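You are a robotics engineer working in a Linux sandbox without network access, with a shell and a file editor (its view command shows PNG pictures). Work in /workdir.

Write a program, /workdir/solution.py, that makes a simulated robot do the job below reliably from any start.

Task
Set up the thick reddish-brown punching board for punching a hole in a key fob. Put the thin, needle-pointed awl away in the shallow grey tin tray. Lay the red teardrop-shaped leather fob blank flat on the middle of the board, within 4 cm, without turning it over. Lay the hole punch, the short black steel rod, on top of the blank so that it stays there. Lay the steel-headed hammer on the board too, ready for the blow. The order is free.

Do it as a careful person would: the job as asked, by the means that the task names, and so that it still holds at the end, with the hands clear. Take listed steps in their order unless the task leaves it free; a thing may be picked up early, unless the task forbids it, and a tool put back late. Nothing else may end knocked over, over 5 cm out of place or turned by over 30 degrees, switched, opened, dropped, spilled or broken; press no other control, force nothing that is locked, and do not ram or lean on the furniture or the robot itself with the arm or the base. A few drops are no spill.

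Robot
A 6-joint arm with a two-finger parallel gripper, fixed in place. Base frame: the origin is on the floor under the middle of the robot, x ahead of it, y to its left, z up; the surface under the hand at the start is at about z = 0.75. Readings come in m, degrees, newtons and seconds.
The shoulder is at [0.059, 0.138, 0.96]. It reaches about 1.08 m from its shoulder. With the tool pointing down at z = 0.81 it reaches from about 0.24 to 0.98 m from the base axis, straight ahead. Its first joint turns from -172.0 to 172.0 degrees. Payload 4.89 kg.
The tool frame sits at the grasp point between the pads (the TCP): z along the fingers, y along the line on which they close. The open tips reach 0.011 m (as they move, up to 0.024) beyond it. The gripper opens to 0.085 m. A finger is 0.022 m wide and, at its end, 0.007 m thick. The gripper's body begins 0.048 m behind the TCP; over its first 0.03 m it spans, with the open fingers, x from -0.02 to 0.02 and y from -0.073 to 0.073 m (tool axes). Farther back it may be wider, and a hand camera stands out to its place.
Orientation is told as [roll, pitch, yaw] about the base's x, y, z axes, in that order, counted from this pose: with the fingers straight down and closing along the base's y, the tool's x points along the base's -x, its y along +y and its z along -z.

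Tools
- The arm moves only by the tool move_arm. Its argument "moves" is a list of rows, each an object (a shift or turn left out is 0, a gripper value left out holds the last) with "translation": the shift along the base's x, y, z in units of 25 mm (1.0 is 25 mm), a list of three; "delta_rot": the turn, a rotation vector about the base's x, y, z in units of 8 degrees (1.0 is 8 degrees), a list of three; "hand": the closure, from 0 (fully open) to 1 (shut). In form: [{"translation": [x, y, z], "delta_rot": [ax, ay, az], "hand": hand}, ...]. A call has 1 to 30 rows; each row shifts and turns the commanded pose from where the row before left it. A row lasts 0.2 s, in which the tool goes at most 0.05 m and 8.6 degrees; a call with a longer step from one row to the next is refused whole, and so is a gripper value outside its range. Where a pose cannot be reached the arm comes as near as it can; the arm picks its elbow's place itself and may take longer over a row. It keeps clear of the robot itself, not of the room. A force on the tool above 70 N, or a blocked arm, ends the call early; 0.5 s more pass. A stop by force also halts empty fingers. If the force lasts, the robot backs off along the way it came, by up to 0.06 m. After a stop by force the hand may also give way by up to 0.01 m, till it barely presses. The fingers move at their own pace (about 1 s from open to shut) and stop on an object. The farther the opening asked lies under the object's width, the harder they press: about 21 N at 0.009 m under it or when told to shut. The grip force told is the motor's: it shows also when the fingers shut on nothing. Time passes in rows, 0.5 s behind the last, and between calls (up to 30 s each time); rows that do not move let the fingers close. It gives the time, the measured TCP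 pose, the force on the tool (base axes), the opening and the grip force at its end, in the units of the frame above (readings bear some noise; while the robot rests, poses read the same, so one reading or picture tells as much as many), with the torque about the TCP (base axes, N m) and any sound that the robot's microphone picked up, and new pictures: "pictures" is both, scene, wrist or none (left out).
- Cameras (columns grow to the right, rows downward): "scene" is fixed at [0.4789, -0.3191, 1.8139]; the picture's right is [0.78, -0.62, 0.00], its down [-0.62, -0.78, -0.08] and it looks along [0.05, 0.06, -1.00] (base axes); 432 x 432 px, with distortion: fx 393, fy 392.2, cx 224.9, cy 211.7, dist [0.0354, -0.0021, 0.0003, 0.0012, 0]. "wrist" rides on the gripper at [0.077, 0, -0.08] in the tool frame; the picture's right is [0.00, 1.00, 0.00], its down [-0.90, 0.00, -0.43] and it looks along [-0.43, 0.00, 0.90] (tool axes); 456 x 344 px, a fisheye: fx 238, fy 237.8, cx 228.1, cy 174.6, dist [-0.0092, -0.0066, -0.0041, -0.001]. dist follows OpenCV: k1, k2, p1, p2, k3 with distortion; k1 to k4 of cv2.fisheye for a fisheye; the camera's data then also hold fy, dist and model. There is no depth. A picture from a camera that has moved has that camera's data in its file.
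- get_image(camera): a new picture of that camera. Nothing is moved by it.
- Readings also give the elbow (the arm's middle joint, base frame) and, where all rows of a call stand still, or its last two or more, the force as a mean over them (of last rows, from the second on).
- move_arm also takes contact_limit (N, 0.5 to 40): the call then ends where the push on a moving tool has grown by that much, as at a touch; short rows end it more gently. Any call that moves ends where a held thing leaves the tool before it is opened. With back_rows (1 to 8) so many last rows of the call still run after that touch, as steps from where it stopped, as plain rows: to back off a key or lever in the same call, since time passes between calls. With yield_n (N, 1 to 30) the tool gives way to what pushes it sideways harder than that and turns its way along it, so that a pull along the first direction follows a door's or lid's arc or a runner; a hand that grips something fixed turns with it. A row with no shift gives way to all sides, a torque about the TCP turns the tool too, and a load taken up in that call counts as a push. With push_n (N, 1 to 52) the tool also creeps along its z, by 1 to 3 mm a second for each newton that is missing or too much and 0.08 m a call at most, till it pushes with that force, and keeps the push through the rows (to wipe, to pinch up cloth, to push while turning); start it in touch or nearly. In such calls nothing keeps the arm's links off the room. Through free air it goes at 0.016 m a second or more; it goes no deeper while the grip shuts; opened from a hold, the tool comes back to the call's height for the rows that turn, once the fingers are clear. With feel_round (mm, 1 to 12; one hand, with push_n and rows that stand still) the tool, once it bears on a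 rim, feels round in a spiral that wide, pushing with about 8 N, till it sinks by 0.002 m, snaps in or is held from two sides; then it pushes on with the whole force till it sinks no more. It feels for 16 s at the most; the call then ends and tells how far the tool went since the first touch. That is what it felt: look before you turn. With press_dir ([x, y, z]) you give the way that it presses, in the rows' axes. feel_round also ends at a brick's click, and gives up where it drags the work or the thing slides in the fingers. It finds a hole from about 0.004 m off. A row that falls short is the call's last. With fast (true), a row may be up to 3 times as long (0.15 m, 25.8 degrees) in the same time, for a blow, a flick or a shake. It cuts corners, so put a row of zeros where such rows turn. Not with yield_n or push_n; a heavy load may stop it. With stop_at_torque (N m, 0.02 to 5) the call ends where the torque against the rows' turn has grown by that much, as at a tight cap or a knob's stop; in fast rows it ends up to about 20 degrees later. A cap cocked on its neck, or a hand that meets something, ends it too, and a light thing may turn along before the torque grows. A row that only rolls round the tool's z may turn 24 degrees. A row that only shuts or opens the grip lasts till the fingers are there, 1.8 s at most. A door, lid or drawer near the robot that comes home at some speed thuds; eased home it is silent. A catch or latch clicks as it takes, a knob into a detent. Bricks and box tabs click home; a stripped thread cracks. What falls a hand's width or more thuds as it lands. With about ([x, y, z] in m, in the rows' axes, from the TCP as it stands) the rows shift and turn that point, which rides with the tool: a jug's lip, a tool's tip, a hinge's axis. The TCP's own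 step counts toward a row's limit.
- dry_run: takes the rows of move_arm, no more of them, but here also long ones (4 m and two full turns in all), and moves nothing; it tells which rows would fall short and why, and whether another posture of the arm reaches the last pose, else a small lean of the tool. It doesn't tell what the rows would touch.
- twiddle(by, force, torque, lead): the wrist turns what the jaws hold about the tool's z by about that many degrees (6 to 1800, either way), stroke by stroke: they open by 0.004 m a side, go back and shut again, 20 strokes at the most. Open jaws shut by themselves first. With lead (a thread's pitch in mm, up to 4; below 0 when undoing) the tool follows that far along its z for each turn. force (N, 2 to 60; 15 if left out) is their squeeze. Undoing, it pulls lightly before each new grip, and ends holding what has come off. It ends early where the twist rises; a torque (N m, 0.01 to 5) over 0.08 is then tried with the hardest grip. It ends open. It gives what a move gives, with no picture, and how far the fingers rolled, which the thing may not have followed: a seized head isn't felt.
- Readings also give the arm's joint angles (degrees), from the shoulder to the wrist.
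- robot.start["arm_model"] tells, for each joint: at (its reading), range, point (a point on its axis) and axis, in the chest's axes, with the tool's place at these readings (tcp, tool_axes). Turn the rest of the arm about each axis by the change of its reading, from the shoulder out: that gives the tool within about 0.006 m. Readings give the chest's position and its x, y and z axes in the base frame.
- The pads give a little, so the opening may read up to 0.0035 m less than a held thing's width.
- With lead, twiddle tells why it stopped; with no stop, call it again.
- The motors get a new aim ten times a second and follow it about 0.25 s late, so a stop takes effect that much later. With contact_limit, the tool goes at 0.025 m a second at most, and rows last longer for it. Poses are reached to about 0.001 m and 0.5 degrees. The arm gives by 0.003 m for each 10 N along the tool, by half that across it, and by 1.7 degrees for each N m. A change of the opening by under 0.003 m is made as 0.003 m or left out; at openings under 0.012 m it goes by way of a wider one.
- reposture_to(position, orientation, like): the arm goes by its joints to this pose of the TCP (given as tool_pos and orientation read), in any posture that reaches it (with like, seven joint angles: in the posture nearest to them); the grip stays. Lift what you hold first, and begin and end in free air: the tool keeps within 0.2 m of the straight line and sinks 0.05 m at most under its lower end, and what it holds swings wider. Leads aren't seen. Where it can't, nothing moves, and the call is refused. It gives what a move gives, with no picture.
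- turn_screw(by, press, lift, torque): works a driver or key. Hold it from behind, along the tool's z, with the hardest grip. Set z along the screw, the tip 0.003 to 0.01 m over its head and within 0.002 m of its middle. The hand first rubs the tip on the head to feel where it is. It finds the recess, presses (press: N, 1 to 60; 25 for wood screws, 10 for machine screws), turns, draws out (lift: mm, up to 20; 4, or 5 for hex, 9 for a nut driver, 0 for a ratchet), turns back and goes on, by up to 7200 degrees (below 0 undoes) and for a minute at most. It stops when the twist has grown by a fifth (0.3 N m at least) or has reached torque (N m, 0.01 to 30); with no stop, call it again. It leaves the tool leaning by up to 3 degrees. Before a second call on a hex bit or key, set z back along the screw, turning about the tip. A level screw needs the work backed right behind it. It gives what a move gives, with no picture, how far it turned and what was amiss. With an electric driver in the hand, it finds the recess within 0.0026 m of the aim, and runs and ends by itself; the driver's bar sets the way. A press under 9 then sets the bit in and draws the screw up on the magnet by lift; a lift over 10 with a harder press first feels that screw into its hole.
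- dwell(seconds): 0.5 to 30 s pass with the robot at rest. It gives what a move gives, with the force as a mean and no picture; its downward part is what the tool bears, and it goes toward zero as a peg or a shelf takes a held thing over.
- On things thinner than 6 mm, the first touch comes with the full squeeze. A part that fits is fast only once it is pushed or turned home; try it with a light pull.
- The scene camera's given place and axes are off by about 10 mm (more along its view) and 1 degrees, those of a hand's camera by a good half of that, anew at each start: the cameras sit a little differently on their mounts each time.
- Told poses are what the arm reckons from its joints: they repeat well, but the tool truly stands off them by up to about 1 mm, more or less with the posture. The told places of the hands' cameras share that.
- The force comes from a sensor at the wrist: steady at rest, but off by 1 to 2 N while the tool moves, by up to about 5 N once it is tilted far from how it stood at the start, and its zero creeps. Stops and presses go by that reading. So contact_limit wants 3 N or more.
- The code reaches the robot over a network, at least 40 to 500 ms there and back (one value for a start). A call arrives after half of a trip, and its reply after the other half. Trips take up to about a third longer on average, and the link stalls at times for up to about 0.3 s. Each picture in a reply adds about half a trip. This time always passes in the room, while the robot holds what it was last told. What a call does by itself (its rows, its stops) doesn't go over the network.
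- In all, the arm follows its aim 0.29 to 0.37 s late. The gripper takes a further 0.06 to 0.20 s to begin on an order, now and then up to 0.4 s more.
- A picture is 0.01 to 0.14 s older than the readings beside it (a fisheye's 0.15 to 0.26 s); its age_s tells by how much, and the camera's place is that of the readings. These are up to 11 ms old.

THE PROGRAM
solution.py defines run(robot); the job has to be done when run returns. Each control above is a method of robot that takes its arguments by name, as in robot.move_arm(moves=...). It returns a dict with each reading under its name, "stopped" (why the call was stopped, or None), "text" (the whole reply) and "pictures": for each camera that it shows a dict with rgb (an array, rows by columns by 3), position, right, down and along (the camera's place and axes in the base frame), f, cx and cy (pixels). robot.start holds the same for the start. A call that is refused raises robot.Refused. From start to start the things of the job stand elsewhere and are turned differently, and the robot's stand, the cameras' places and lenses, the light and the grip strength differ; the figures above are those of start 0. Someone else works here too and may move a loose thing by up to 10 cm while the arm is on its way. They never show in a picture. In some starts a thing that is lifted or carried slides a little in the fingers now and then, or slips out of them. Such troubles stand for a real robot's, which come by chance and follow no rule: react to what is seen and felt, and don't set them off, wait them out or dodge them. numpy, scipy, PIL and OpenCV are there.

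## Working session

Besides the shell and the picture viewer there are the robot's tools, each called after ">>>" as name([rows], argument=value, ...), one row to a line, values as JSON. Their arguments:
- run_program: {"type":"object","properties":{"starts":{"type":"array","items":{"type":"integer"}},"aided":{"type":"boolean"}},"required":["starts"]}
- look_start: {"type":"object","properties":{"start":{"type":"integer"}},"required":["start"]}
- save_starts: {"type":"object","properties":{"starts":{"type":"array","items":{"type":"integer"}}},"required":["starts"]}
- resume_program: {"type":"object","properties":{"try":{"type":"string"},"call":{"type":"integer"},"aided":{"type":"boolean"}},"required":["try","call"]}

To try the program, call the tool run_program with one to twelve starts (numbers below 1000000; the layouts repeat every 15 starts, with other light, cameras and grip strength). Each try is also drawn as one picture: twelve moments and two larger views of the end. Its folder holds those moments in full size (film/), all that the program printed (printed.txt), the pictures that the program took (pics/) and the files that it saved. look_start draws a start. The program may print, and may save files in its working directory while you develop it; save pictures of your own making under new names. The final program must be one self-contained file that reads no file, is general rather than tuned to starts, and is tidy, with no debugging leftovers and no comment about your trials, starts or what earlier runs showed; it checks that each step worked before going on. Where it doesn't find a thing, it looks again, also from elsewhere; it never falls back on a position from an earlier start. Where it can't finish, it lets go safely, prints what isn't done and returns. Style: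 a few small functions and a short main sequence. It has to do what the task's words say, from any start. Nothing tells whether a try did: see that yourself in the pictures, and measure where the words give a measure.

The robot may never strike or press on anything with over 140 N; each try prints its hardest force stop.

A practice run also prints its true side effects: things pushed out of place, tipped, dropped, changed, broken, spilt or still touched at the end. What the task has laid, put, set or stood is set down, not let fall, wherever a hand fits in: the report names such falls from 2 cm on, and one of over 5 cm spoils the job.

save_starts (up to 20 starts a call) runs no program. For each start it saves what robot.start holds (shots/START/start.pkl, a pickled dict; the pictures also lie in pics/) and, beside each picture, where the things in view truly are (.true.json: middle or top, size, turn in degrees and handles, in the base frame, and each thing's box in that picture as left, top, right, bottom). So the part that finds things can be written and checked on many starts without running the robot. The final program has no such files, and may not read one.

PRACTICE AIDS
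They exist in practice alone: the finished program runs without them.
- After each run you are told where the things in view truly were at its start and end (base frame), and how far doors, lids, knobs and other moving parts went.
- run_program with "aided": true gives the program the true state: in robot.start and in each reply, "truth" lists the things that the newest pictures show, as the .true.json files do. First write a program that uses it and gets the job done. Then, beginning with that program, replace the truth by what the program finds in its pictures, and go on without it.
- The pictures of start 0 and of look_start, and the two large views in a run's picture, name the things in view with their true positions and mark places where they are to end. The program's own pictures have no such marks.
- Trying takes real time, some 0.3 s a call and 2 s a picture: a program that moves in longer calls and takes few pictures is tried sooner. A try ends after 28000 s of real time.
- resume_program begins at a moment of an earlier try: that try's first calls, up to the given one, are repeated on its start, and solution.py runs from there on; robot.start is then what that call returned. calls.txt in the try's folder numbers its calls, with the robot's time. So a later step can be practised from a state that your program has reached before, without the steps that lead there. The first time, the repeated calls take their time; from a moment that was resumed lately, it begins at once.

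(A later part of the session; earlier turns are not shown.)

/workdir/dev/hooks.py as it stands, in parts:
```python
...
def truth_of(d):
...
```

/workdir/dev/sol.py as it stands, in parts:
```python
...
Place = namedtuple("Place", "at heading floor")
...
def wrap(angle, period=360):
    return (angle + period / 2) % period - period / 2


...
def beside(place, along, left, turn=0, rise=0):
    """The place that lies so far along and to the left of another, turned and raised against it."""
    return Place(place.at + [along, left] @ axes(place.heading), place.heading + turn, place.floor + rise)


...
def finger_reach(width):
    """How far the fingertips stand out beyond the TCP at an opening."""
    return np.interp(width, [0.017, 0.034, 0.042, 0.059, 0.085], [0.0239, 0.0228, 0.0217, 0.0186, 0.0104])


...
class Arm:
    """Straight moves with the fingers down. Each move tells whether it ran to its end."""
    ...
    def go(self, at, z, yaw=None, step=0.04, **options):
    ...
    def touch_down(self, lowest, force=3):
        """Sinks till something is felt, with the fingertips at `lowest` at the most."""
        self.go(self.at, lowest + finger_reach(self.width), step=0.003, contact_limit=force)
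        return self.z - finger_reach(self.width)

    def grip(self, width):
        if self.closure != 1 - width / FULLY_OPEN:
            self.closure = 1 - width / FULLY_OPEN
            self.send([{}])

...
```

>>> run_program(starts=[16,22], aided=true)

```text
start 16: the program ran to its end; ended at 425 s after 201 calls; force stops 1, the hardest at 70 N; side effects: none; picture: runs/007_start16/film.png
truly, at the start (base frame, m): scratch awl middle [0.91, -0.118, 0.778], turned -83.0 degrees; tin tray top [0.56, -0.43, 0.75], turned -90.0 degrees; key fob blank middle [0.424, -0.263, 0.752], turned -97.0 degrees; punching board middle [0.874, -0.139, 0.767], turned -90.0 degrees; hole punch middle [0.503, -0.102, 0.756], turned -90.0 degrees; cobbler hammer middle [0.403, -0.547, 0.765], turned -90.0 degrees; tin tray middle [0.56, -0.43, 0.757], turned -90.0 degrees
truly, at the end (base frame, m): scratch awl middle [0.545, -0.442, 0.754], turned -55.0 degrees; tin tray top [0.562, -0.43, 0.75], turned -90.0 degrees; key fob blank middle [0.892, -0.139, 0.777], turned -90.0 degrees; punching board middle [0.874, -0.139, 0.767], turned -90.0 degrees; hole punch middle [0.894, -0.151, 0.785], turned 177.0 degrees; cobbler hammer middle [0.841, -0.144, 0.791], turned -88.0 degrees; wax lump middle [0.775, -0.251, 0.78], turned -90.0 degrees; steel plate middle [0.808, -0.19, 0.754], turned -90.0 degrees; strap end middle [0.677, 0.193, 0.801], turned to -2.1 degrees (shut -70.0, open 70.0); zip slider middle [0.716, 0.209, 0.833], slid to 0.0 (shut 0.0, open 0.119); pouch mouth middle [0.777, 0.157, 0.807], turned to -0.0 degrees (shut 0.0, open 26.0); leather pouch middle [0.771, 0.162, 0.791], turned -7.0 degrees; tin tray middle [0.562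, -0.43, 0.757], turned -90.0 degrees; wrist strap middle [0.672, 0.193, 0.737]; pouch mouth middle [0.879, 0.113, 0.803], turned to -0.0 degrees (shut 0.0, open 26.0); wrist strap middle [0.852, 0.163, 0.814]
truly, parts that move: box lid turns from 0 (shut) to 150 (open) degrees: 127.1 at the start, 127.1 to 127.1 on the way, 127.1 at the end; strap end turns from -70 (shut) to 70 (open) degrees: -1.5 at the start, -2.1 to 0 on the way, -2.1 at the end; pouch mouth turns from 0 (shut) to 26 (open) degrees: -0 at the start, -0 to -0 on the way, -0 at the end; pouch mouth turns from 0 (shut) to 26 (open) degrees: -0 at the start, -0 to -0 on the way, -0 at the end; pouch mouth turns from 0 (shut) to 26 (open) degrees: -0 at the start, -0 to -0 on the way, -0 at the end; zip slider slides from 0 (shut) to 122 (open) mm: 0 at the start, 0 to 0 on the way, 0 at the end; pouch mouth turns from 0 (shut) to 26 (open) degrees: -0 at the start, -0 to -0 on the way, -0 at the end; zip slider slides from 0 (shut) to 119 (open) mm: 0 at the start, 0 to 0 on the way, 0 at the end
Done: all four things are in their places.
survey take:blank@116 take:blank@140 tug:@162 bring:blank@186 take:blank@215 take:blank@240 tug:@262

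start 22: the program ran to its end; ended at 268 s after 137 calls; force stops 0; side effects: none; picture: runs/007_start22/film.png
truly, at the start (base frame, m): scratch awl middle [0.91, -0.219, 0.778], turned -83.0 degrees; tin tray top [0.56, -0.53, 0.75], turned -90.0 degrees; key fob blank middle [0.436, -0.387, 0.752], turned -52.0 degrees; punching board middle [0.874, -0.239, 0.767], turned -90.0 degrees; hole punch middle [0.503, -0.202, 0.756], turned -90.0 degrees; cobbler hammer middle [0.403, -0.647, 0.765], turned -90.0 degrees; wax lump middle [0.775, -0.351, 0.78], turned -90.0 degrees; steel plate middle [0.808, -0.29, 0.754], turned -90.0 degrees; strap end middle [0.677, 0.093, 0.801], turned to -2.0 degrees (shut -70.0, open 70.0); pouch mouth middle [0.777, 0.057, 0.807], turned to -0.0 degrees (shut 0.0, open 26.0); zip slider middle [0.716, 0.109, 0.833], slid to 0.0 (shut 0.0, open 0.119); leather pouch middle [0.771, 0.062, 0.791], turned -7.0 degrees; tin tray middle [0.56, -0.53, 0.757], turned -90.0 degrees; pouch mouth middle [0.879, 0.013, 0.803], turned to -0.0 degrees (shut 0.0, open 26.0); wrist strap middle [0.672, 0.093, 0.737]; wrist strap middle [0.852, 0.063, 0.814]
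truly, at the end (base frame, m): scratch awl middle [0.575, -0.52, 0.754], turned 125.0 degrees; tin tray top [0.56, -0.53, 0.75], turned -90.0 degrees; key fob blank middle [0.882, -0.24, 0.777], turned -91.0 degrees; punching board middle [0.874, -0.239, 0.767], turned -90.0 degrees; hole punch middle [0.883, -0.252, 0.785], turned 177.0 degrees; cobbler hammer middle [0.833, -0.242, 0.791], turned -88.0 degrees; strap end middle [0.677, 0.093, 0.801], turned to -2.1 degrees (shut -70.0, open 70.0); zip slider middle [0.716, 0.109, 0.833], slid to 0.0 (shut 0.0, open 0.119); pouch mouth middle [0.777, 0.057, 0.807], turned to -0.0 degrees (shut 0.0, open 26.0); leather pouch middle [0.771, 0.062, 0.791], turned -7.0 degrees; wrist strap middle [0.672, 0.093, 0.737]; wrist strap middle [0.852, 0.063, 0.814]; pouch mouth middle [0.879, 0.013, 0.803], turned to -0.0 degrees (shut 0.0, open 26.0); wax lump middle [0.775, -0.351, 0.78], turned -90.0 degrees; zip slider middle [0.762, 0.175, 0.792], slid to -0.0 (shut 0.0, open 0.133); steel plate middle [0.808, -0.29, 0.754], turned -90.0 degrees
truly, parts that move: strap end turns from -70 (shut) to 70 (open) degrees: -2 at the start, -2.1 to 0 on the way, -2.1 at the end; pouch mouth turns from 0 (shut) to 26 (open) degrees: -0 at the start, -0 to -0 on the way, -0 at the end; zip slider slides from 0 (shut) to 119 (open) mm: 0 at the start, 0 to 0 on the way, 0 at the end; pouch mouth turns from 0 (shut) to 26 (open) degrees: -0 at the start, -0 to -0 on the way, -0 at the end; pouch mouth turns from 0 (shut) to 26 (open) degrees: -0 at the start, -0 to -0 on the way, -0 at the end; strap end turns from -70 (shut) to 70 (open) degrees: -1.5 at the start, -1.6 to -1.5 on the way, -1.6 at the end; strap end turns from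 -70 (shut) to 70 (open) degrees: -0.9 at the start, -1 to -0.9 on the way, -1 at the end; zip slider slides from 0 (shut) to 109 (open) mm: -0 at the start, -0 to -0 on the way, -0 at the end
Done: all four things are in their places.
survey bring:punch@153
```

```bash
cd /workdir && grep -v "^    " runs/007_start16/log.txt | cut -c1-150 | head -40; echo; awk '/^>> lay blank/{f=1} f' runs/007_start16/log.txt | grep -v "^SIGHT.*reach 0.2 " | cut -c1-190 | sed -n 8,75p
```

```text
SIGHT 2.2 board reach 0.7 score 0.31 ([0.827, -0.264], 93.0, 0.776) err 122 -53.5 ang -177 z 0.767
SIGHT 24.3 board reach 0.15 score 0.43 ([0.884, -0.138], 90.0, 0.776) err -1 10.0 ang -180 z 0.767
>> lay awl
>> survey 
<< survey None
SIGHT 27.3 tray reach 0.2 score 0.46 ([0.89, -0.062], 186.0, 0.776) err 367 331.5 ang -174 z 0.75
SIGHT 30.3 tray reach 0.2 score 0.33 ([0.844, -0.058], 6.0, 0.776) err -321 -340.3 ang 6 z 0.75
SIGHT 33.8 tray reach 0.2 score 0.39 ([0.44, 0.212], 150.0, 0.75) err -425 496.0 ang 150 z 0.75
SIGHT 37.5 tray reach 0.2 score 0.37 ([0.41, -0.364], 90.0, 0.75) err -66 -150.0 ang 90 z 0.75
SIGHT 41.0 tray reach 0.2 score 0.77 ([0.558, -0.438], 0.0, 0.75) err 2 8.0 ang 0 z 0.75
SIGHT 44.5 tray reach 0.2 score 0.30 ([0.314, -0.628], 12.0, 0.75) err 282 142.5 ang 12 z 0.75
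SIGHT 49.9 tray reach 0.14 score 0.85 ([0.556, -0.434], 0.0, 0.75) err 4 4.0 ang 0 z 0.75
SIGHT 27.3 awl reach 0.2 score 0.39 ([0.93, -0.119], 6.0, 0.776) err -20 3.1 ang -1 z 0.778
SIGHT 30.3 awl reach 0.2 score 0.27 ([0.775, -0.051], 90.0, 0.75) err -67 -135.0 ang 83 z 0.778
SIGHT 33.8 awl reach 0.2 score 0.35 ([0.539, 0.237], 147.0, 0.75) err -504 95.7 ang 140 z 0.778
SIGHT 37.5 awl reach 0.2 score 0.14 ([0.301, -0.219], 57.0, 0.75) err 416 -455.7 ang 50 z 0.778
SIGHT 41.0 awl reach 0.2 score 0.29 ([0.441, -0.433], 174.0, 0.75) err -434 -362.3 ang 167 z 0.778
SIGHT 44.5 awl reach 0.2 score 0.14 ([0.301, -0.719], 51.0, 0.75) err 850 -95.1 ang 44 z 0.778
SIGHT 59.9 awl reach 0.14 score 0.39 ([0.925, -0.117], 186.0, 0.776) err 15 -0.6 ang 179 z 0.778
SIGHT 63.1 awl reach 0.14 score 0.39 ([0.923, -0.111], 6.0, 0.776) err -14 -5.6 ang -1 z 0.778
>> take awl
<< take True
>> bring awl
<< bring True
SIGHT 94.0 tray reach 0.14 score 0.83 ([0.556, -0.434], 0.0, 0.75) err 4 4.0 ang 0 z 0.75
SIGHT 96.4 awl reach 0.14 score 0.43 ([0.557, -0.436], 36.0, 0.75) err -15 3.4 ang 1 z 0.754
<< lay True
>> lay blank
SIGHT 27.3 blank reach 0.2 score 0.19 ([1.058, -0.16], 120.0, 0.75) err 228 599.9 ang -143 z 0.752
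SIGHT 30.3 blank reach 0.2 score 0.17 ([0.486, -0.165], 54.0, 0.75) err -116 -7.4 ang 151 z 0.752
SIGHT 33.8 blank reach 0.2 score 0.24 ([0.506, 0.244], 165.0, 0.75) err -52 510.5 ang -98 z 0.752
SIGHT 37.5 blank reach 0.2 score 0.83 ([0.425, -0.269], 264.0, 0.75) err -6 -1.6 ang 1 z 0.752
SIGHT 41.0 blank reach 0.2 score 0.41 ([0.425, -0.27], 261.0, 0.75) err -7 -2.1 ang -2 z 0.752
SIGHT 44.5 blank reach 0.2 score 0.17 ([0.302, -0.727], 48.0, 0.75) err 426 219.8 ang 145 z 0.752
SIGHT 101.7 blank reach 0.14 score 0.82 ([0.425, -0.264], 261.0, 0.75) err -1 -1.2 ang -2 z 0.752
SIGHT 106.9 blank reach 0.14 score 0.84 ([0.427, -0.263], 264.0, 0.75) err 0 -2.9 ang 1 z 0.752
>> take blank
<< take False
SIGHT 125.6 blank reach 0.14 score 0.83 ([0.424, -0.266], 261.0, 0.75) err -3 -1.4 ang 0 z 0.752
SIGHT 130.8 blank reach 0.14 score 0.84 ([0.427, -0.263], 261.0, 0.75) err 0 -4.2 ang 0 z 0.752

>> take blank
    108.5 1  [0.4266, -0.2529, 0.8305] [-0.2, 0.0, -99.1] F [-0.3, 0.4, 0.2] w 0.0584  
    109.5 1  [0.4279, -0.2511, 0.8098] [0.3, -0.1, -96.3] F [-0.6, -0.2, 0.2] w 0.0584  
    113.4 16 {'contact_limit': 3} [0.4282, -0.2512, 0.7697] [-0.1, 0.0, -96.3] F [-0.1, 0.3, 1.8] w 0.0584 stopped in row 16: the force on the tool changed by as much as was ask 
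    114.4 1  [0.4282, -0.2513, 0.7729] [-0.2, 0.0, -96.3] F [-0.6, 0.1, 0.2] w 0.0584  
    115.8 1  [0.4293, -0.2515, 0.7779] [-0.1, -0.1, -96.3] F [-0.5, -0.3, 1.2] w 0.0 stopped in row 1: the held thing left the tool; the commanded pose is  
<< take False
    117.0 1  [0.4294, -0.2516, 0.7781] [-0.1, -0.1, -96.3] F [-0.4, -0.1, 2.0] w 0.012  
    118.8 5  [0.4293, -0.2513, 0.8661] [0.0, -0.1, -96.3] F [0.0, 0.0, -0.6] w 0.012  
    120.8 1  [0.4293, -0.2513, 0.8662] [0.0, -0.1, -96.3] F [-0.1, -0.1, -0.4] w 0.0852  
    124.4 14  [0.4261, -0.2632, 0.9401] [0.0, 0.1, 0.0] F [-0.8, 0.0, 0.7] w 0.0852  
    125.6 2 {'pictures': 'wrist'} [0.4261, -0.2632, 0.9401] [0.0, 0.1, -0.1] F [-1.0, 0.1, 0.3] w 0.0852  
SIGHT 125.6 blank reach 0.14 score 0.83 ([0.424, -0.266], 261.0, 0.75) err -3 -1.4 ang 0 z 0.752
    129.6 15  [0.4265, -0.254, 0.8305] [0.0, -0.1, -98.8] F [-0.8, 0.1, 0.8] w 0.0852  
    130.8 2 {'pictures': 'wrist'} [0.4265, -0.2541, 0.8306] [0.0, -0.1, -98.7] F [-0.8, 0.0, 0.7] w 0.0852  
SIGHT 130.8 blank reach 0.14 score 0.84 ([0.427, -0.263], 261.0, 0.75) err 0 -4.2 ang 0 z 0.752
>> take blank
    132.4 1  [0.4265, -0.254, 0.8306] [0.0, -0.1, -98.7] F [-0.7, 0.3, 0.7] w 0.0584  
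    133.4 1  [0.4288, -0.2509, 0.8104] [0.0, -0.1, -99.2] F [0.2, -0.2, 0.0] w 0.0584  
    137.3 16 {'contact_limit': 3} [0.4292, -0.2513, 0.7696] [0.0, 0.0, -99.2] F [-0.4, 1.1, 1.9] w 0.0584 stopped in row 16: the force on the tool changed by as much as was ask 
    138.3 1  [0.429, -0.2512, 0.7726] [0.0, -0.1, -99.2] F [-0.2, 0.5, 0.4] w 0.0584  
    140.5 1  [0.4287, -0.2515, 0.7773] [0.0, 0.0, -99.3] F [-2.6, 3.2, 12.7] w 0.0  
<< take False
    142.8 1  [0.4286, -0.2512, 0.7781] [0.0, 0.0, -99.3] F [-0.8, 2.0, 3.2] w 0.0116  
    144.6 5  [0.4287, -0.2511, 0.8605] [0.0, 0.3, -99.3] F [0.1, -0.2, -0.4] w 0.012  
    146.6 1  [0.4287, -0.2512, 0.8606] [0.0, 0.4, -99.3] F [0.1, -0.2, -0.4] w 0.0852  
    150.5 15  [0.427, -0.2638, 0.9405] [0.2, 0.0, 0.1] F [-0.1, -0.2, 1.1] w 0.0852  
    151.7 2 {'pictures': 'wrist'} [0.427, -0.2637, 0.9407] [0.2, 0.0, 0.2] F [0.3, -0.4, 0.7] w 0.0852  
SIGHT 151.7 blank reach 0.14 score 0.81 ([0.424, -0.265], 261.0, 0.75) err -1 -1.4 ang 0 z 0.752
>> tug 
    154.1 1  [0.427, -0.2637, 0.9407] [0.2, 0.0, 0.2] F [0.3, -0.4, 0.8] w 0.0  
    155.7 4  [0.4244, -0.2651, 0.8194] [-0.1, 0.1, 0.2] F [-0.6, 0.7, 1.2] w 0.0  
    159.6 17 {'contact_limit': 3} [0.4244, -0.2651, 0.7777] [0.0, -0.4, 0.2] F [-0.2, 0.2, 1.2] w 0.0 stopped in row 16: the force on the tool changed by as much as was ask 
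    162.0 8 {'push_n': 4} [0.4559, -0.2401, 0.7778] [-0.2, 0.0, 0.2] F [-1.6, -1.3, 3.6] w 0.0  
<< tug None
    163.2 1  [0.4562, -0.2396, 0.7779] [-0.2, 0.0, 0.2] F [-0.3, 1.5, 4.0] w 0.012  
    165.0 5  [0.456, -0.2392, 0.8645] [0.3, -0.1, 0.2] F [-0.7, 0.1, -0.4] w 0.012  
    167.0 1  [0.4561, -0.2393, 0.8647] [0.3, 0.0, 0.2] F [-0.7, 0.1, -0.5] w 0.0852  
    168.4 3  [0.4238, -0.2657, 0.9394] [0.1, 0.1, -0.3] F [-0.9, 0.3, -0.1] w 0.0852  
    169.6 2 {'pictures': 'wrist'} [0.4239, -0.2658, 0.9393] [0.1, 0.2, -0.3] F [-0.8, 0.2, -0.2] w 0.0852  
SIGHT 169.6 blank reach 0.14 score 0.83 ([0.424, -0.266], 261.0, 0.75) err -3 -0.8 ang 0 z 0.752
    173.6 15  [0.4256, -0.2533, 0.83] [-0.3, 0.0, -98.8] F [-0.2, 0.5, -0.1] w 0.0852  
    174.8 2 {'pictures': 'wrist'} [0.4256, -0.2533, 0.8302] [-0.3, 0.0, -98.7] F [-0.4, 0.5, 0.3] w 0.0852  
SIGHT 174.8 blank reach 0.14 score 0.84 ([0.428, -0.263], 261.0, 0.75) err 0 -3.7 ang 0 z 0.752
>> take blank
    176.4 1  [0.4256, -0.2533, 0.8301] [-0.3, 0.0, -98.8] F [-0.1, 0.6, 0.1] w 0.0584  
    177.4 1  [0.4291, -0.2512, 0.8103] [0.2, 0.1, -98.8] F [0.1, 0.3, 0.1] w 0.0584  
    181.3 16 {'contact_limit': 3} [0.4293, -0.2518, 0.7697] [0.0, 0.1, -98.8] F [-0.1, 0.4, 2.1] w 0.0584 stopped in row 16: the force on the tool changed by as much as was ask 
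    182.3 1  [0.4294, -0.2517, 0.7726] [0.2, 0.1, -98.8] F [-0.5, -0.2, 0.7] w 0.0584  
    184.6 1  [0.4295, -0.2519, 0.7735] [0.0, -0.3, -98.8] F [-0.6, 1.0, 2.4] w 0.0436  
<< take True
>> bring blank
    185.5 2  [0.4293, -0.252, 0.774] [0.0, -0.2, -98.8] F [0.4, 1.0, 0.7] w 0.0436 stopped in row 2: the force on the tool passed its limit at 70 N (the  
    186.5 3 {'contact_limit': 3} [0.4293, -0.2518, 0.7736] [0.0, -0.2, -98.8] F [0.5, 0.8, 0.9] w 0.0436 stopped in row 2: the force on the tool changed by as much as was aske 
<< bring False
    187.9 1  [0.4292, -0.2518, 0.7736] [-0.1, -0.2, -98.8] F [0.1, 0.8, 0.6] w 0.0556  
    189.8 5  [0.4293, -0.2519, 0.866] [0.0, 0.1, -98.8] F [0.3, 0.9, -0.4] w 0.0556  
    191.4 1  [0.4293, -0.2519, 0.866] [0.0, 0.1, -98.8] F [0.3, 0.6, -0.5] w 0.0852  
    195.2 15  [0.4295, -0.2641, 0.9394] [0.2, -0.2, 0.1] F [-0.4, 0.5, 0.0] w 0.0852  
    196.4 2 {'pictures': 'wrist'} [0.4295, -0.2641, 0.9394] [0.2, -0.2, 0.0] F [-0.4, 0.5, 0.1] w 0.0852  
SIGHT 196.4 blank reach 0.14 score 0.83 ([0.428, -0.267], 258.0, 0.75) err -3 -1.4 ang -1 z 0.752
    200.4 15  [0.431, -0.2547, 0.8301] [0.0, 0.3, -102.0] F [-0.8, 0.1, -0.1] w 0.0852  
    201.6 2 {'pictures': 'wrist'} [0.4309, -0.2546, 0.8302] [0.0, 0.3, -101.9] F [-0.7, 0.3, -0.2] w 0.0852  
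SIGHT 201.6 blank reach 0.14 score 0.84 ([0.43, -0.264], 258.0, 0.75) err 1 -3.2 ang -1 z 0.752
>> take blank
    203.2 1  [0.4309, -0.2546, 0.8301] [0.0, 0.3, -101.9] F [-1.0, 0.0, -0.1] w 0.0584  
    204.2 1  [0.4327, -0.2524, 0.8098] [0.0, -0.1, -101.9] F [-0.6, 0.2, 0.4] w 0.0584  
    208.1 16 {'contact_limit': 3} [0.433, -0.2524, 0.7695] [0.0, 0.0, -102.0] F [-0.7, 0.2, 1.8] w 0.0584 stopped in row 16: the force on the tool changed by as much as was ask 
```

View /workdir/runs/007_start16/film.png

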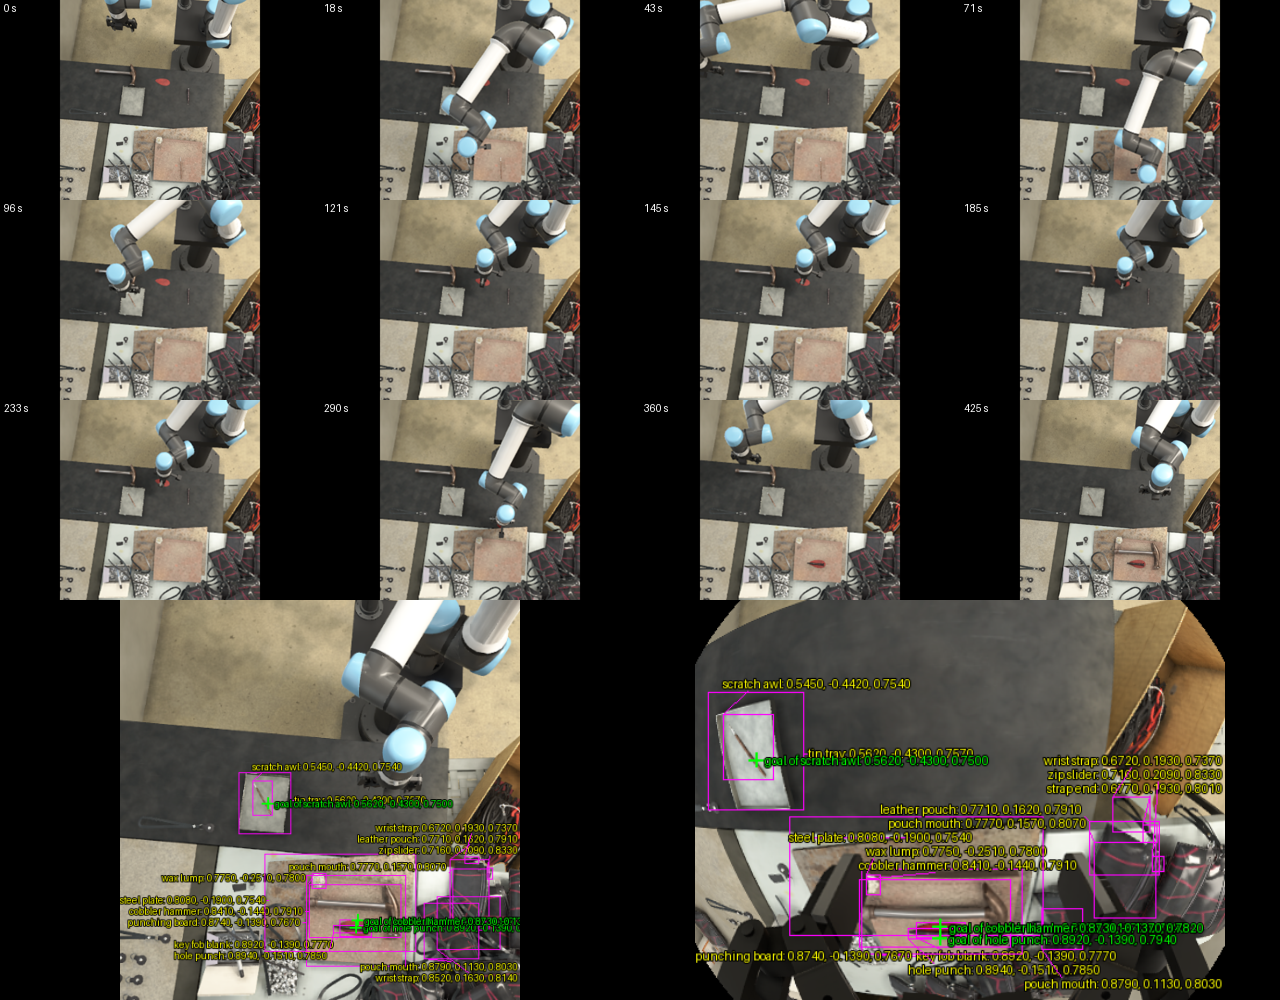

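```bash
cd /workdir && ls runs/007_start16; grep -n "70 N" runs/007_start16/calls.txt | cut -c1-700; grep -n " 18[2-6]\.[0-9]" runs/007_start16/calls.txt | cut -c1-300; grep SIGHT runs/007_start22/log.txt | grep -v "reach 0.2 " | cut -c1-140; grep -A6 ">> take blank" runs/007_start22/log.txt | cut -c1-150;  grep -A3 ">> bring blank" runs/007_start*/log.txt | cut -c1-170
```

```text
calls.txt
data.pkl
film
film.png
log.txt
pics
printed.txt
solution.py
86:86 182.3 s move_arm
87:87 184.6 s move_arm
88:88 185.5 s move_arm
89:89 186.5 s move_arm
SIGHT 2.0 board reach 0.7 score 0.40 ([0.887, -0.228], 270.0, 0.776) err 11 -13.0 ang 0 z 0.767
SIGHT 21.4 board reach 0.15 score 0.47 ([0.875, -0.24], 270.0, 0.776) err -1 -1.0 ang 0 z 0.767
SIGHT 44.4 tray reach 0.14 score 0.88 ([0.562, -0.53], 180.0, 0.75) err 2 0.0 ang -180 z 0.75
SIGHT 53.5 awl reach 0.14 score 0.43 ([0.926, -0.218], 6.0, 0.776) err -16 0.7 ang -1 z 0.778
SIGHT 56.4 awl reach 0.14 score 0.51 ([0.925, -0.218], 6.0, 0.776) err -15 0.6 ang -1 z 0.778
SIGHT 90.4 tray reach 0.14 score 0.90 ([0.562, -0.53], 0.0, 0.75) err -2 -0.0 ang 0 z 0.75
SIGHT 92.6 awl reach 0.14 score 0.41 ([0.566, -0.528], 36.0, 0.75) err 12 1.4 ang -179 z 0.754
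SIGHT 97.4 blank reach 0.14 score 0.81 ([0.437, -0.388], 309.0, 0.75) err -1 -0.5 ang 1 z 0.752
SIGHT 100.9 blank reach 0.14 score 0.86 ([0.435, -0.387], 309.0, 0.75) err 0 0.5 ang 1 z 0.752
SIGHT 131.1 blank reach 0.14 score 0.85 ([0.882, -0.243], 270.0, 0.776) err -3 0.1 ang 1 z 0.778
SIGHT 133.4 blank reach 0.14 score 0.84 ([0.882, -0.243], 270.0, 0.776) err -3 0.1 ang 1 z 0.778
SIGHT 140.1 punch reach 0.14 score 0.51 ([0.502, -0.201], 3.0, 0.75) err 0 -0.8 ang 3 z 0.756
SIGHT 142.8 punch reach 0.14 score 0.53 ([0.501, -0.202], 3.0, 0.75) err 2 -0.6 ang 3 z 0.756
SIGHT 161.4 blank reach 0.14 score 0.83 ([0.883, -0.241], 270.0, 0.776) err -1 -1.4 ang 1 z 0.778
SIGHT 165.4 punch reach 0.14 score 0.52 ([0.513, -0.244], 18.0, 0.75) err -1 -0.0 ang 4 z 0.756
SIGHT 168.0 punch reach 0.14 score 0.52 ([0.512, -0.243], 18.0, 0.75) err -0 -1.2 ang 4 z 0.756
SIGHT 198.5 blank reach 0.14 score 0.68 ([0.882, -0.24], 270.0, 0.776) err 0 0.1 ang 1 z 0.778
SIGHT 200.8 punch reach 0.14 score 0.40 ([0.884, -0.252], 267.0, 0.776) err 0 -1.0 ang 0 z 0.785
SIGHT 208.8 hammer reach 0.14 score 0.81 ([0.394, -0.65], 90.0, 0.75) err 3 1.0 ang 0 z 0.765
SIGHT 213.4 hammer reach 0.14 score 0.80 ([0.394, -0.65], 90.0, 0.75) err 3 1.0 ang 0 z 0.765
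SIGHT 243.7 hammer reach 0.14 score 0.62 ([0.823, -0.243], 93.0, 0.776) err 1 -0.5 ang 1 z 0.791
SIGHT 248.0 tray reach 0.14 score 0.89 ([0.562, -0.53], 0.0, 0.75) err -2 -0.0 ang 0 z 0.75
SIGHT 250.1 awl reach 0.14 score 0.43 ([0.566, -0.528], 36.0, 0.75) err 12 1.4 ang -179 z 0.754
SIGHT 256.2 blank reach 0.14 score 0.68 ([0.882, -0.24], 270.0, 0.776) err 0 0.1 ang 1 z 0.777
SIGHT 258.5 blank reach 0.14 score 0.66 ([0.882, -0.241], 270.0, 0.776) err -1 0.1 ang 1 z 0.777
SIGHT 260.8 punch reach 0.14 score 0.37 ([0.885, -0.252], 273.0, 0.776) err 0 -2.3 ang 6 z 0.785
SIGHT 263.4 hammer reach 0.14 score 0.60 ([0.819, -0.255], 87.0, 0.776) err 13 -3.7 ang -5 z 0.791
>> take blank
    102.3 1  [0.4293, -0.3786, 0.8292] [0.4, 0.0, -51.1] F [0.2, 0.4, 0.0] w 0.058  
    103.2 1  [0.4278, -0.3771, 0.81] [-0.3, 0.3, -51.2] F [0.0, 0.7, 0.4] w 0.058  
    107.1 16 {'contact_limit': 3} [0.428, -0.3774, 0.769] [0.0, -0.2, -51.1] F [0.2, 0.0, 1.2] w 0.058 stopped in row 16: the force on the tool change
    108.0 1  [0.428, -0.3773, 0.7719] [-0.1, -0.2, -51.1] F [0.0, 0.3, 0.0] w 0.058  
    110.1 1  [0.428, -0.3774, 0.7724] [0.3, 0.0, -51.1] F [0.2, 0.8, 0.7] w 0.0435  
<< take True
runs/007_start16/log.txt:>> bring blank
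runs/007_start16/log.txt-    185.5 2  [0.4293, -0.252, 0.774] [0.0, -0.2, -98.8] F [0.4, 1.0, 0.7] w 0.0436 stopped in row 2: the force on the tool passed its limit at 70
runs/007_start16/log.txt-    186.5 3 {'contact_limit': 3} [0.4293, -0.2518, 0.7736] [0.0, -0.2, -98.8] F [0.5, 0.8, 0.9] w 0.0436 stopped in row 2: the force on the tool 
runs/007_start16/log.txt-<< bring False
--
runs/007_start16/log.txt:>> bring blank
runs/007_start16/log.txt-    286.7 3  [0.4339, -0.2524, 0.8235] [0.0, 0.1, -102.0] F [0.3, 0.0, -0.3] w 0.0436  
runs/007_start16/log.txt-    289.9 12  [0.6645, -0.1381, 0.823] [0.1, -0.4, -179.9] F [0.0, 0.8, -0.4] w 0.0436  
runs/007_start16/log.txt-    292.1 7  [0.8339, -0.138, 0.8234] [0.0, 0.1, -179.9] F [-0.2, 0.4, -0.1] w 0.0436  
--
runs/007_start22/log.txt:>> bring blank
runs/007_start22/log.txt-    111.4 3  [0.4278, -0.3777, 0.8231] [-0.2, 0.1, -51.2] F [-0.1, 0.3, -0.6] w 0.0435  
runs/007_start22/log.txt-    114.3 11  [0.6558, -0.2392, 0.8228] [0.0, 0.0, 0.0] F [-0.3, 0.5, 0.1] w 0.0435  
runs/007_start22/log.txt-    116.4 7  [0.8252, -0.2409, 0.8232] [0.0, -0.2, 0.0] F [0.1, 0.8, -0.3] w 0.0435  
```

```bash
cd /workdir && cat > solution.py <<'EOF'
def run(robot):
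    r = robot.start
    print(r['tool_pos'], r['contact_force'], r['gripper_width'], r['grip_force'])
    for i in range(8):
        r = robot.move_arm(moves=[dict(translation=[0, 0, .06]), {}, {}], pictures='wrist' if i in (0, 7) else 'none')
        print(r['tool_pos'], r['orientation'], r['contact_force'], r['wrist_torque'], r['gripper_width'], r['stopped'], [(t['centre'], t.get('tilt')) for t in r.get('truth', []) if 'blank' in t['name']])
EOF
```

```text
(no output)
```

>>> resume_program(try="007_start16", call=87, aided=true)

```text
start 16: the program ran to its end; ended at 196 s after 8 calls; force stops 0; side effects: fob is still touched; fob does not stay where it was left; picture: runs/008_start16/film.png
truly, at the start (base frame, m): scratch awl middle [0.91, -0.118, 0.778], turned -83.0 degrees; tin tray top [0.56, -0.43, 0.75], turned -90.0 degrees; key fob blank middle [0.424, -0.263, 0.752], turned -97.0 degrees; punching board middle [0.874, -0.139, 0.767], turned -90.0 degrees; hole punch middle [0.503, -0.102, 0.756], turned -90.0 degrees; cobbler hammer middle [0.403, -0.547, 0.765], turned -90.0 degrees; tin tray middle [0.56, -0.43, 0.757], turned -90.0 degrees
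truly, at the end (base frame, m): scratch awl middle [0.543, -0.442, 0.754], turned -55.0 degrees; tin tray top [0.56, -0.43, 0.75], turned -90.0 degrees; key fob blank middle [0.427, -0.264, 0.763], turned -101.0 degrees; punching board middle [0.874, -0.139, 0.767], turned -90.0 degrees; hole punch middle [0.503, -0.102, 0.756], turned -90.0 degrees; cobbler hammer middle [0.403, -0.547, 0.765], turned -90.0 degrees; tin tray middle [0.56, -0.43, 0.757], turned -90.0 degrees; wax lump middle [0.775, -0.251, 0.78], turned -90.0 degrees; steel plate middle [0.808, -0.19, 0.754], turned -90.0 degrees; wrist strap tab middle [0.65, -0.593, 0.753], turned -90.0 degrees; ring tab middle [0.794, -0.44, 0.753], turned 10.0 degrees; strap end middle [0.65, -0.626, 0.752], turned to 0.0 degrees (shut -70.0, open 70.0); leather blank middle [0.813, -0.474, 0.751], turned -90.0 degrees
truly, parts that move: box lid turns from 0 (shut) to 150 (open) degrees: 127.1 at the start, 127.1 to 127.1 on the way, 127.1 at the end; strap end turns from -70 (shut) to 70 (open) degrees: -1.5 at the start, -2 to 0 on the way, 0 at the end; pouch mouth turns from 0 (shut) to 26 (open) degrees: -0 at the start, -0 to -0 on the way, -0 at the end; pouch mouth turns from 0 (shut) to 26 (open) degrees: -0 at the start, -0 to -0 on the way, -0 at the end; pouch mouth turns from 0 (shut) to 26 (open) degrees: -0 at the start, -0 to -0 on the way, -0 at the end; pouch mouth turns from 0 (shut) to 26 (open) degrees: -0 at the start, -0 to -0 on the way, -0 at the end; zip slider slides from 0 (shut) to 119 (open) mm: 0 at the start, 0 to 0 on the way, 0 at the end; strap end turns from -70 (shut) to 70 (open) degrees: -2 at the start, -2 to -2 on the way, -2 at the end
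[0.4295, -0.2518, 0.7736] [-0.6, 1.0, 2.4] 0.0436 38.4
[0.4293, -0.252, 0.7747] [-0.1, -0.2, -98.8] [0.4, 1.2, -0.5] [-0.18, 0.06, 0.0] 0.0436 None [([0.427, -0.264, 0.753], 0), ([0.813, -0.474, 0.751], 0)]
[0.4294, -0.2517, 0.7757] [-0.1, -0.2, -98.8] [0.3, 0.8, -0.4] [-0.12, 0.04, -0.01] 0.0436 None [([0.427, -0.264, 0.754], 0), ([0.813, -0.474, 0.751], 0)]
[0.4292, -0.2519, 0.7777] [-0.1, -0.2, -98.8] [0.0, 0.9, -0.2] [-0.12, 0.0, -0.01] 0.0436 None [([0.427, -0.264, 0.756], 0), ([0.813, -0.474, 0.751], 0)]
[0.4294, -0.252, 0.7787] [-0.1, -0.2, -98.8] [-0.2, 1.0, -0.2] [-0.13, -0.03, 0.0] 0.0436 None [([0.427, -0.264, 0.757], 0), ([0.813, -0.474, 0.751], 0)]
[0.4293, -0.2519, 0.7803] [-0.1, -0.2, -98.8] [0.0, 0.3, -0.4] [-0.04, -0.01, 0.0] 0.0436 None [([0.427, -0.264, 0.758], 0), ([0.813, -0.474, 0.751], 0)]
[0.4294, -0.2517, 0.782] [-0.1, -0.2, -98.8] [-0.1, 0.6, -0.1] [-0.08, -0.03, -0.01] 0.0436 None [([0.427, -0.264, 0.76], 0), ([0.813, -0.474, 0.751], 0)]
[0.4295, -0.2518, 0.7831] [-0.1, -0.2, -98.8] [-0.3, 0.3, -0.3] [-0.04, -0.07, 0.0] 0.0436 None [([0.427, -0.264, 0.761], 0), ([0.813, -0.474, 0.751], 0)]
[0.4293, -0.2516, 0.7848] [-0.1, -0.2, -98.8] [-0.7, 0.6, 0.4] [-0.08, -0.11, -0.01] 0.0436 None [([0.427, -0.264, 0.763], 0), ([0.813, -0.474, 0.751], 0)]
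```

```bash
cd /workdir && cat > solution.py <<'EOF'
def run(robot):
    r = robot.move_arm(moves=[dict(translation=[0, 0, .993], hand=1.0)] * 2, pictures='wrist')
    print(r['text'][:900])
    print([(t['centre'], t.get('tilt')) for t in r.get('truth', []) if 'fob' in t['name']])
EOF
```

```text
(no output)
```

>>> resume_program(try="007_start16", call=87, aided=true)

```text
start 16: the program ran to its end; ended at 186 s after 1 calls; force stops 0; side effects: fob is still touched; picture: runs/009_start16/film.png
truly, at the start (base frame, m): scratch awl middle [0.91, -0.118, 0.778], turned -83.0 degrees; tin tray top [0.56, -0.43, 0.75], turned -90.0 degrees; key fob blank middle [0.424, -0.263, 0.752], turned -97.0 degrees; punching board middle [0.874, -0.139, 0.767], turned -90.0 degrees; hole punch middle [0.503, -0.102, 0.756], turned -90.0 degrees; cobbler hammer middle [0.403, -0.547, 0.765], turned -90.0 degrees; tin tray middle [0.56, -0.43, 0.757], turned -90.0 degrees
truly, at the end (base frame, m): scratch awl middle [0.543, -0.442, 0.754], turned -55.0 degrees; tin tray top [0.56, -0.43, 0.75], turned -90.0 degrees; key fob blank middle [0.427, -0.264, 0.8], turned -101.0 degrees; punching board middle [0.874, -0.139, 0.767], turned -90.0 degrees; hole punch middle [0.503, -0.102, 0.756], turned -90.0 degrees; cobbler hammer middle [0.403, -0.547, 0.765], turned -90.0 degrees; tin tray middle [0.56, -0.43, 0.757], turned -90.0 degrees; wax lump middle [0.775, -0.251, 0.78], turned -90.0 degrees; steel plate middle [0.808, -0.19, 0.754], turned -90.0 degrees; wrist strap tab middle [0.65, -0.593, 0.753], turned -90.0 degrees; ring tab middle [0.794, -0.44, 0.753], turned 10.0 degrees; strap end middle [0.65, -0.626, 0.752], turned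 to 0.0 degrees (shut -70.0, open 70.0); leather blank middle [0.813, -0.474, 0.751], turned -90.0 degrees
truly, parts that move: strap end turns from -70 (shut) to 70 (open) degrees: 0 at the start, 0 to 0 on the way, 0 at the end
clock: 185.8
tool_pos: [0.4292, -0.2517, 0.8225]
orientation: [-0.1, -0.2, -98.8]
contact_force: [-0.5, 0.7, -0.1]
wrist_torque: [-0.09, -0.07, -0.01]
gripper_width: 0.0436
grip_force: 37.7
joint angles: [-51.6, 12.0, 0.0, 130.6, 142.7, 90.2, 47.2]
elbow: [0.12, -0.065, 1.3759]
joints allow a turn about the tool's z of: [120.0, -220.0]
chest position: [-0.0001, -0.0001, 0.9599]
chest axes: [[1.0, 0.0, 0.0], [0.0, 1.0, 0.0], [0.0, 0.0, 1.0]]
[([0.427, -0.264, 0.8], 0)]
```

```bash
cd /workdir && cat dev/sol.py dev/hooks.py > solution.py && cat >> solution.py <<'EOF'
def run(robot):
    a = Arm(robot); b = truth_of(robot.start)['blank']
    for shut in (0, .035):
      for clear in (.0006, -.0004, -.0014):
        out = []
        for e in (.004, -.004, .0055, -.0055, 0):
            p = Place(b[0][:2], b[1], .75); yaw = wrap(b[1] + 30, 180) - 30
            at = beside(p, -.012, e).at
            a.grip(.058); a.go(at, .80, yaw); a.go(at, .78)
            s = a.touch_down(.745)
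            a.go(at, s + finger_reach(.044) + clear); a.grip(shut)
            w, F = a.width, a.reading['contact_force'][2]; g = a.reading['grip_force']
            ok = a.go(at, a.z + .012, step=.004, contact_limit=15) if w > .04 else None
            if ok: a.touch_down(.745)
            a.grip(.056); a.go(at, .82, pictures='wrist'); b = truth_of(a.reading)['blank']
            out.append(f'{w*1000:.1f}/{F:.0f}/{ok}')
        print(shut, clear, g, *out)
EOF
```

```text
(no output)
```

>>> run_program(starts=[16,20], aided=true)

```text
start 16: the program ran to its end; ended at 434 s after 290 calls; force stops 0; side effects: none; picture: runs/010_start16/film.png
truly, at the start (base frame, m): scratch awl middle [0.91, -0.118, 0.778], turned -83.0 degrees; tin tray top [0.56, -0.43, 0.75], turned -90.0 degrees; key fob blank middle [0.424, -0.263, 0.752], turned -97.0 degrees; punching board middle [0.874, -0.139, 0.767], turned -90.0 degrees; hole punch middle [0.503, -0.102, 0.756], turned -90.0 degrees; cobbler hammer middle [0.403, -0.547, 0.765], turned -90.0 degrees; tin tray middle [0.56, -0.43, 0.757], turned -90.0 degrees
truly, at the end (base frame, m): scratch awl middle [0.91, -0.118, 0.778], turned -83.0 degrees; tin tray top [0.56, -0.43, 0.75], turned -90.0 degrees; key fob blank middle [0.424, -0.273, 0.752], turned -96.0 degrees; punching board middle [0.874, -0.139, 0.767], turned -90.0 degrees; hole punch middle [0.503, -0.102, 0.756], turned -90.0 degrees; cobbler hammer middle [0.403, -0.547, 0.765], turned -90.0 degrees; tin tray middle [0.56, -0.43, 0.757], turned -90.0 degrees; wax lump middle [0.775, -0.251, 0.78], turned -90.0 degrees; wrist strap tab middle [0.65, -0.593, 0.753], turned -90.0 degrees; steel plate middle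 [0.808, -0.19, 0.754], turned -90.0 degrees; ring tab middle [0.794, -0.44, 0.753], turned 10.0 degrees; strap end middle [0.65, -0.626, 0.752], turned to 0.0 degrees (shut -70.0, open 70.0); leather blank middle [0.813, -0.474, 0.751], turned -90.0 degrees
truly, parts that move: strap end turns from -70 (shut) to 70 (open) degrees: 0 at the start, 0 to 0 on the way, 0 at the end
0 0.0006 39.1 0.0/11/None 0.0/12/None 43.6/3/True 0.0/0/None 43.6/-0/True
0 -0.0004 38.4 43.6/2/True 43.6/3/True 43.6/3/True 43.6/3/True 43.6/3/True
0 -0.0014 38.1 43.6/6/True 43.6/6/True 43.6/12/True 43.6/12/True 43.6/7/True
0.035 0.0006 31.5 43.6/6/True 43.6/3/True 35.6/2/None 31.6/9/None 43.6/0/True
0.035 -0.0004 31.2 43.6/6/True 43.6/5/True 43.6/5/True 43.6/6/True 43.6/2/True
0.035 -0.0014 31.7 43.6/7/True 43.6/6/True 43.6/7/True 43.6/5/True 43.6/11/True

start 20: the program ran to its end; ended at 428 s after 292 calls; force stops 0; side effects: none; picture: runs/010_start20/film.png
truly, at the start (base frame, m): scratch awl middle [0.91, -0.118, 0.778], turned -83.0 degrees; tin tray top [0.56, -0.43, 0.75], turned -90.0 degrees; key fob blank middle [0.489, -0.228, 0.752], turned -105.0 degrees; punching board middle [0.874, -0.139, 0.767], turned -90.0 degrees; hole punch middle [0.503, -0.102, 0.756], turned -90.0 degrees; cobbler hammer middle [0.403, -0.547, 0.765], turned -90.0 degrees; strap end middle [0.677, 0.193, 0.801], turned to -2.0 degrees (shut -70.0, open 70.0); zip slider middle [0.716, 0.209, 0.833], slid to 0.0 (shut 0.0, open 0.119); pouch mouth middle [0.777, 0.157, 0.807], turned to -0.0 degrees (shut 0.0, open 26.0); leather pouch middle [0.771, 0.162, 0.791], turned -7.0 degrees; wrist strap middle [0.672, 0.193, 0.737]; wrist strap middle [0.852,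 0.163, 0.814]; pouch mouth middle [0.879, 0.113, 0.803], turned to -0.0 degrees (shut 0.0, open 26.0); zip slider middle [0.761, 0.275, 0.792], slid to -0.0 (shut 0.0, open 0.133); strap end middle [0.684, 0.345, 0.82], turned to -2.5 degrees (shut -70.0, open 70.0); strapless pouch middle [0.878, 0.114, 0.786], turned 31.0 degrees
truly, at the end (base frame, m): scratch awl middle [0.91, -0.118, 0.778], turned -83.0 degrees; tin tray top [0.56, -0.43, 0.75], turned -90.0 degrees; key fob blank middle [0.484, -0.287, 0.752], turned -105.0 degrees; punching board middle [0.874, -0.139, 0.767], turned -90.0 degrees; hole punch middle [0.503, -0.102, 0.756], turned -90.0 degrees; cobbler hammer middle [0.403, -0.547, 0.765], turned -90.0 degrees; tin tray middle [0.56, -0.43, 0.757], turned -90.0 degrees; wax lump middle [0.775, -0.251, 0.78], turned -90.0 degrees; ring tab middle [0.794, -0.44, 0.753], turned 10.0 degrees; steel plate middle [0.808, -0.19, 0.754], turned -90.0 degrees; wrist strap tab middle [0.65, -0.593, 0.753], turned -90.0 degrees; leather blank middle [0.813, -0.474, 0.751], turned -90.0 degrees; strap end middle [0.65, -0.626, 0.752], turned to 0.0 degrees (shut -70.0, open 70.0); wrist strap middle [0.907, -0.339, 0.76]
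truly, parts that move: strap end turns from -70 (shut) to 70 (open) degrees: -2 at the start, -2 to -2 on the way, -2 at the end; zip slider slides from 0 (shut) to 119 (open) mm: 0 at the start, 0 to 0 on the way, 0 at the end; pouch mouth turns from 0 (shut) to 26 (open) degrees: -0 at the start, -0 to -0 on the way, -0 at the end; pouch mouth turns from 0 (shut) to 26 (open) degrees: -0 at the start, -0 to -0 on the way, -0 at the end; zip slider slides from 0 (shut) to 133 (open) mm: -0 at the start, -0 to -0 on the way, -0 at the end; strap end turns from -70 (shut) to 70 (open) degrees: -2.5 at the start, -2.5 to -2.5 on the way, -2.5 at the end; strap end turns from -70 (shut) to 70 (open) degrees: 0 at the start, 0 to 0 on the way, 0 at the end; strap end turns from -70 (shut) to 70 (open) degrees: 0 at the start, 0 to 0 on the way, 0 at the end
0 0.0006 40.7 0.0/5/None 0.0/10/None 0.0/12/None 0.0/10/None 43.6/0/True
0 -0.0004 40.2 43.6/3/True 43.6/5/True 43.6/3/True 43.6/3/True 43.6/3/True
0 -0.0014 40.9 43.6/5/True 43.6/6/True 43.6/5/True 43.6/6/True 43.6/5/True
0.035 0.0006 32.4 43.6/2/True 43.6/3/True 43.6/2/True 43.6/5/True 43.6/0/True
0.035 -0.0004 33.1 43.6/4/True 43.6/3/True 43.6/5/True 43.6/3/True 43.6/3/True
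0.035 -0.0014 32.7 43.6/5/True 43.6/5/True 43.6/4/True 43.6/8/True 43.6/5/True
```

>>> save_starts(starts=[15,16,17,18,19,20,21,22,23,24,25,26,27,28,29,30,31,32,33,34])

```text
shots/15: start.pkl, pics/000_scene.true.json, pics/000_wrist.true.json
shots/16: start.pkl, pics/000_scene.true.json, pics/000_wrist.true.json
shots/17: start.pkl, pics/000_scene.true.json, pics/000_wrist.true.json
shots/18: start.pkl, pics/000_scene.true.json, pics/000_wrist.true.json
shots/19: start.pkl, pics/000_scene.true.json, pics/000_wrist.true.json
shots/20: start.pkl, pics/000_scene.true.json, pics/000_wrist.true.json
shots/21: start.pkl, pics/000_scene.true.json, pics/000_wrist.true.json
shots/22: start.pkl, pics/000_scene.true.json, pics/000_wrist.true.json
shots/23: start.pkl, pics/000_scene.true.json, pics/000_wrist.true.json
shots/24: start.pkl, pics/000_scene.true.json, pics/000_wrist.true.json
shots/25: start.pkl, pics/000_scene.true.json, pics/000_wrist.true.json
shots/26: start.pkl, pics/000_scene.true.json, pics/000_wrist.true.json
shots/27: start.pkl, pics/000_scene.true.json, pics/000_wrist.true.json
shots/28: start.pkl, pics/000_scene.true.json, pics/000_wrist.true.json
shots/29: start.pkl, pics/000_scene.true.json, pics/000_wrist.true.json
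shots/30: start.pkl, pics/000_scene.true.json, pics/000_wrist.true.json
shots/31: start.pkl, pics/000_scene.true.json, pics/000_wrist.true.json
shots/32: start.pkl, pics/000_scene.true.json, pics/000_wrist.true.json
shots/33: start.pkl, pics/000_scene.true.json, pics/000_wrist.true.json
shots/34: start.pkl, pics/000_scene.true.json, pics/000_wrist.true.json
```

>>> save_starts(starts=[35,36,37,38,39,40,41,42,43,44,45,46,47,48,49,50,51,52,53,54])

```text
shots/35: start.pkl, pics/000_scene.true.json, pics/000_wrist.true.json
shots/36: start.pkl, pics/000_scene.true.json, pics/000_wrist.true.json
shots/37: start.pkl, pics/000_scene.true.json, pics/000_wrist.true.json
shots/38: start.pkl, pics/000_scene.true.json, pics/000_wrist.true.json
shots/39: start.pkl, pics/000_scene.true.json, pics/000_wrist.true.json
shots/40: start.pkl, pics/000_scene.true.json, pics/000_wrist.true.json
shots/41: start.pkl, pics/000_scene.true.json, pics/000_wrist.true.json
shots/42: start.pkl, pics/000_scene.true.json, pics/000_wrist.true.json
shots/43: start.pkl, pics/000_scene.true.json, pics/000_wrist.true.json
shots/44: start.pkl, pics/000_scene.true.json, pics/000_wrist.true.json
shots/45: start.pkl, pics/000_scene.true.json, pics/000_wrist.true.json
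shots/46: start.pkl, pics/000_scene.true.json, pics/000_wrist.true.json
shots/47: start.pkl, pics/000_scene.true.json, pics/000_wrist.true.json
shots/48: start.pkl, pics/000_scene.true.json, pics/000_wrist.true.json
shots/49: start.pkl, pics/000_scene.true.json, pics/000_wrist.true.json
shots/50: start.pkl, pics/000_scene.true.json, pics/000_wrist.true.json
shots/51: start.pkl, pics/000_scene.true.json, pics/000_wrist.true.json
shots/52: start.pkl, pics/000_scene.true.json, pics/000_wrist.true.json
shots/53: start.pkl, pics/000_scene.true.json, pics/000_wrist.true.json
shots/54: start.pkl, pics/000_scene.true.json, pics/000_wrist.true.json
```

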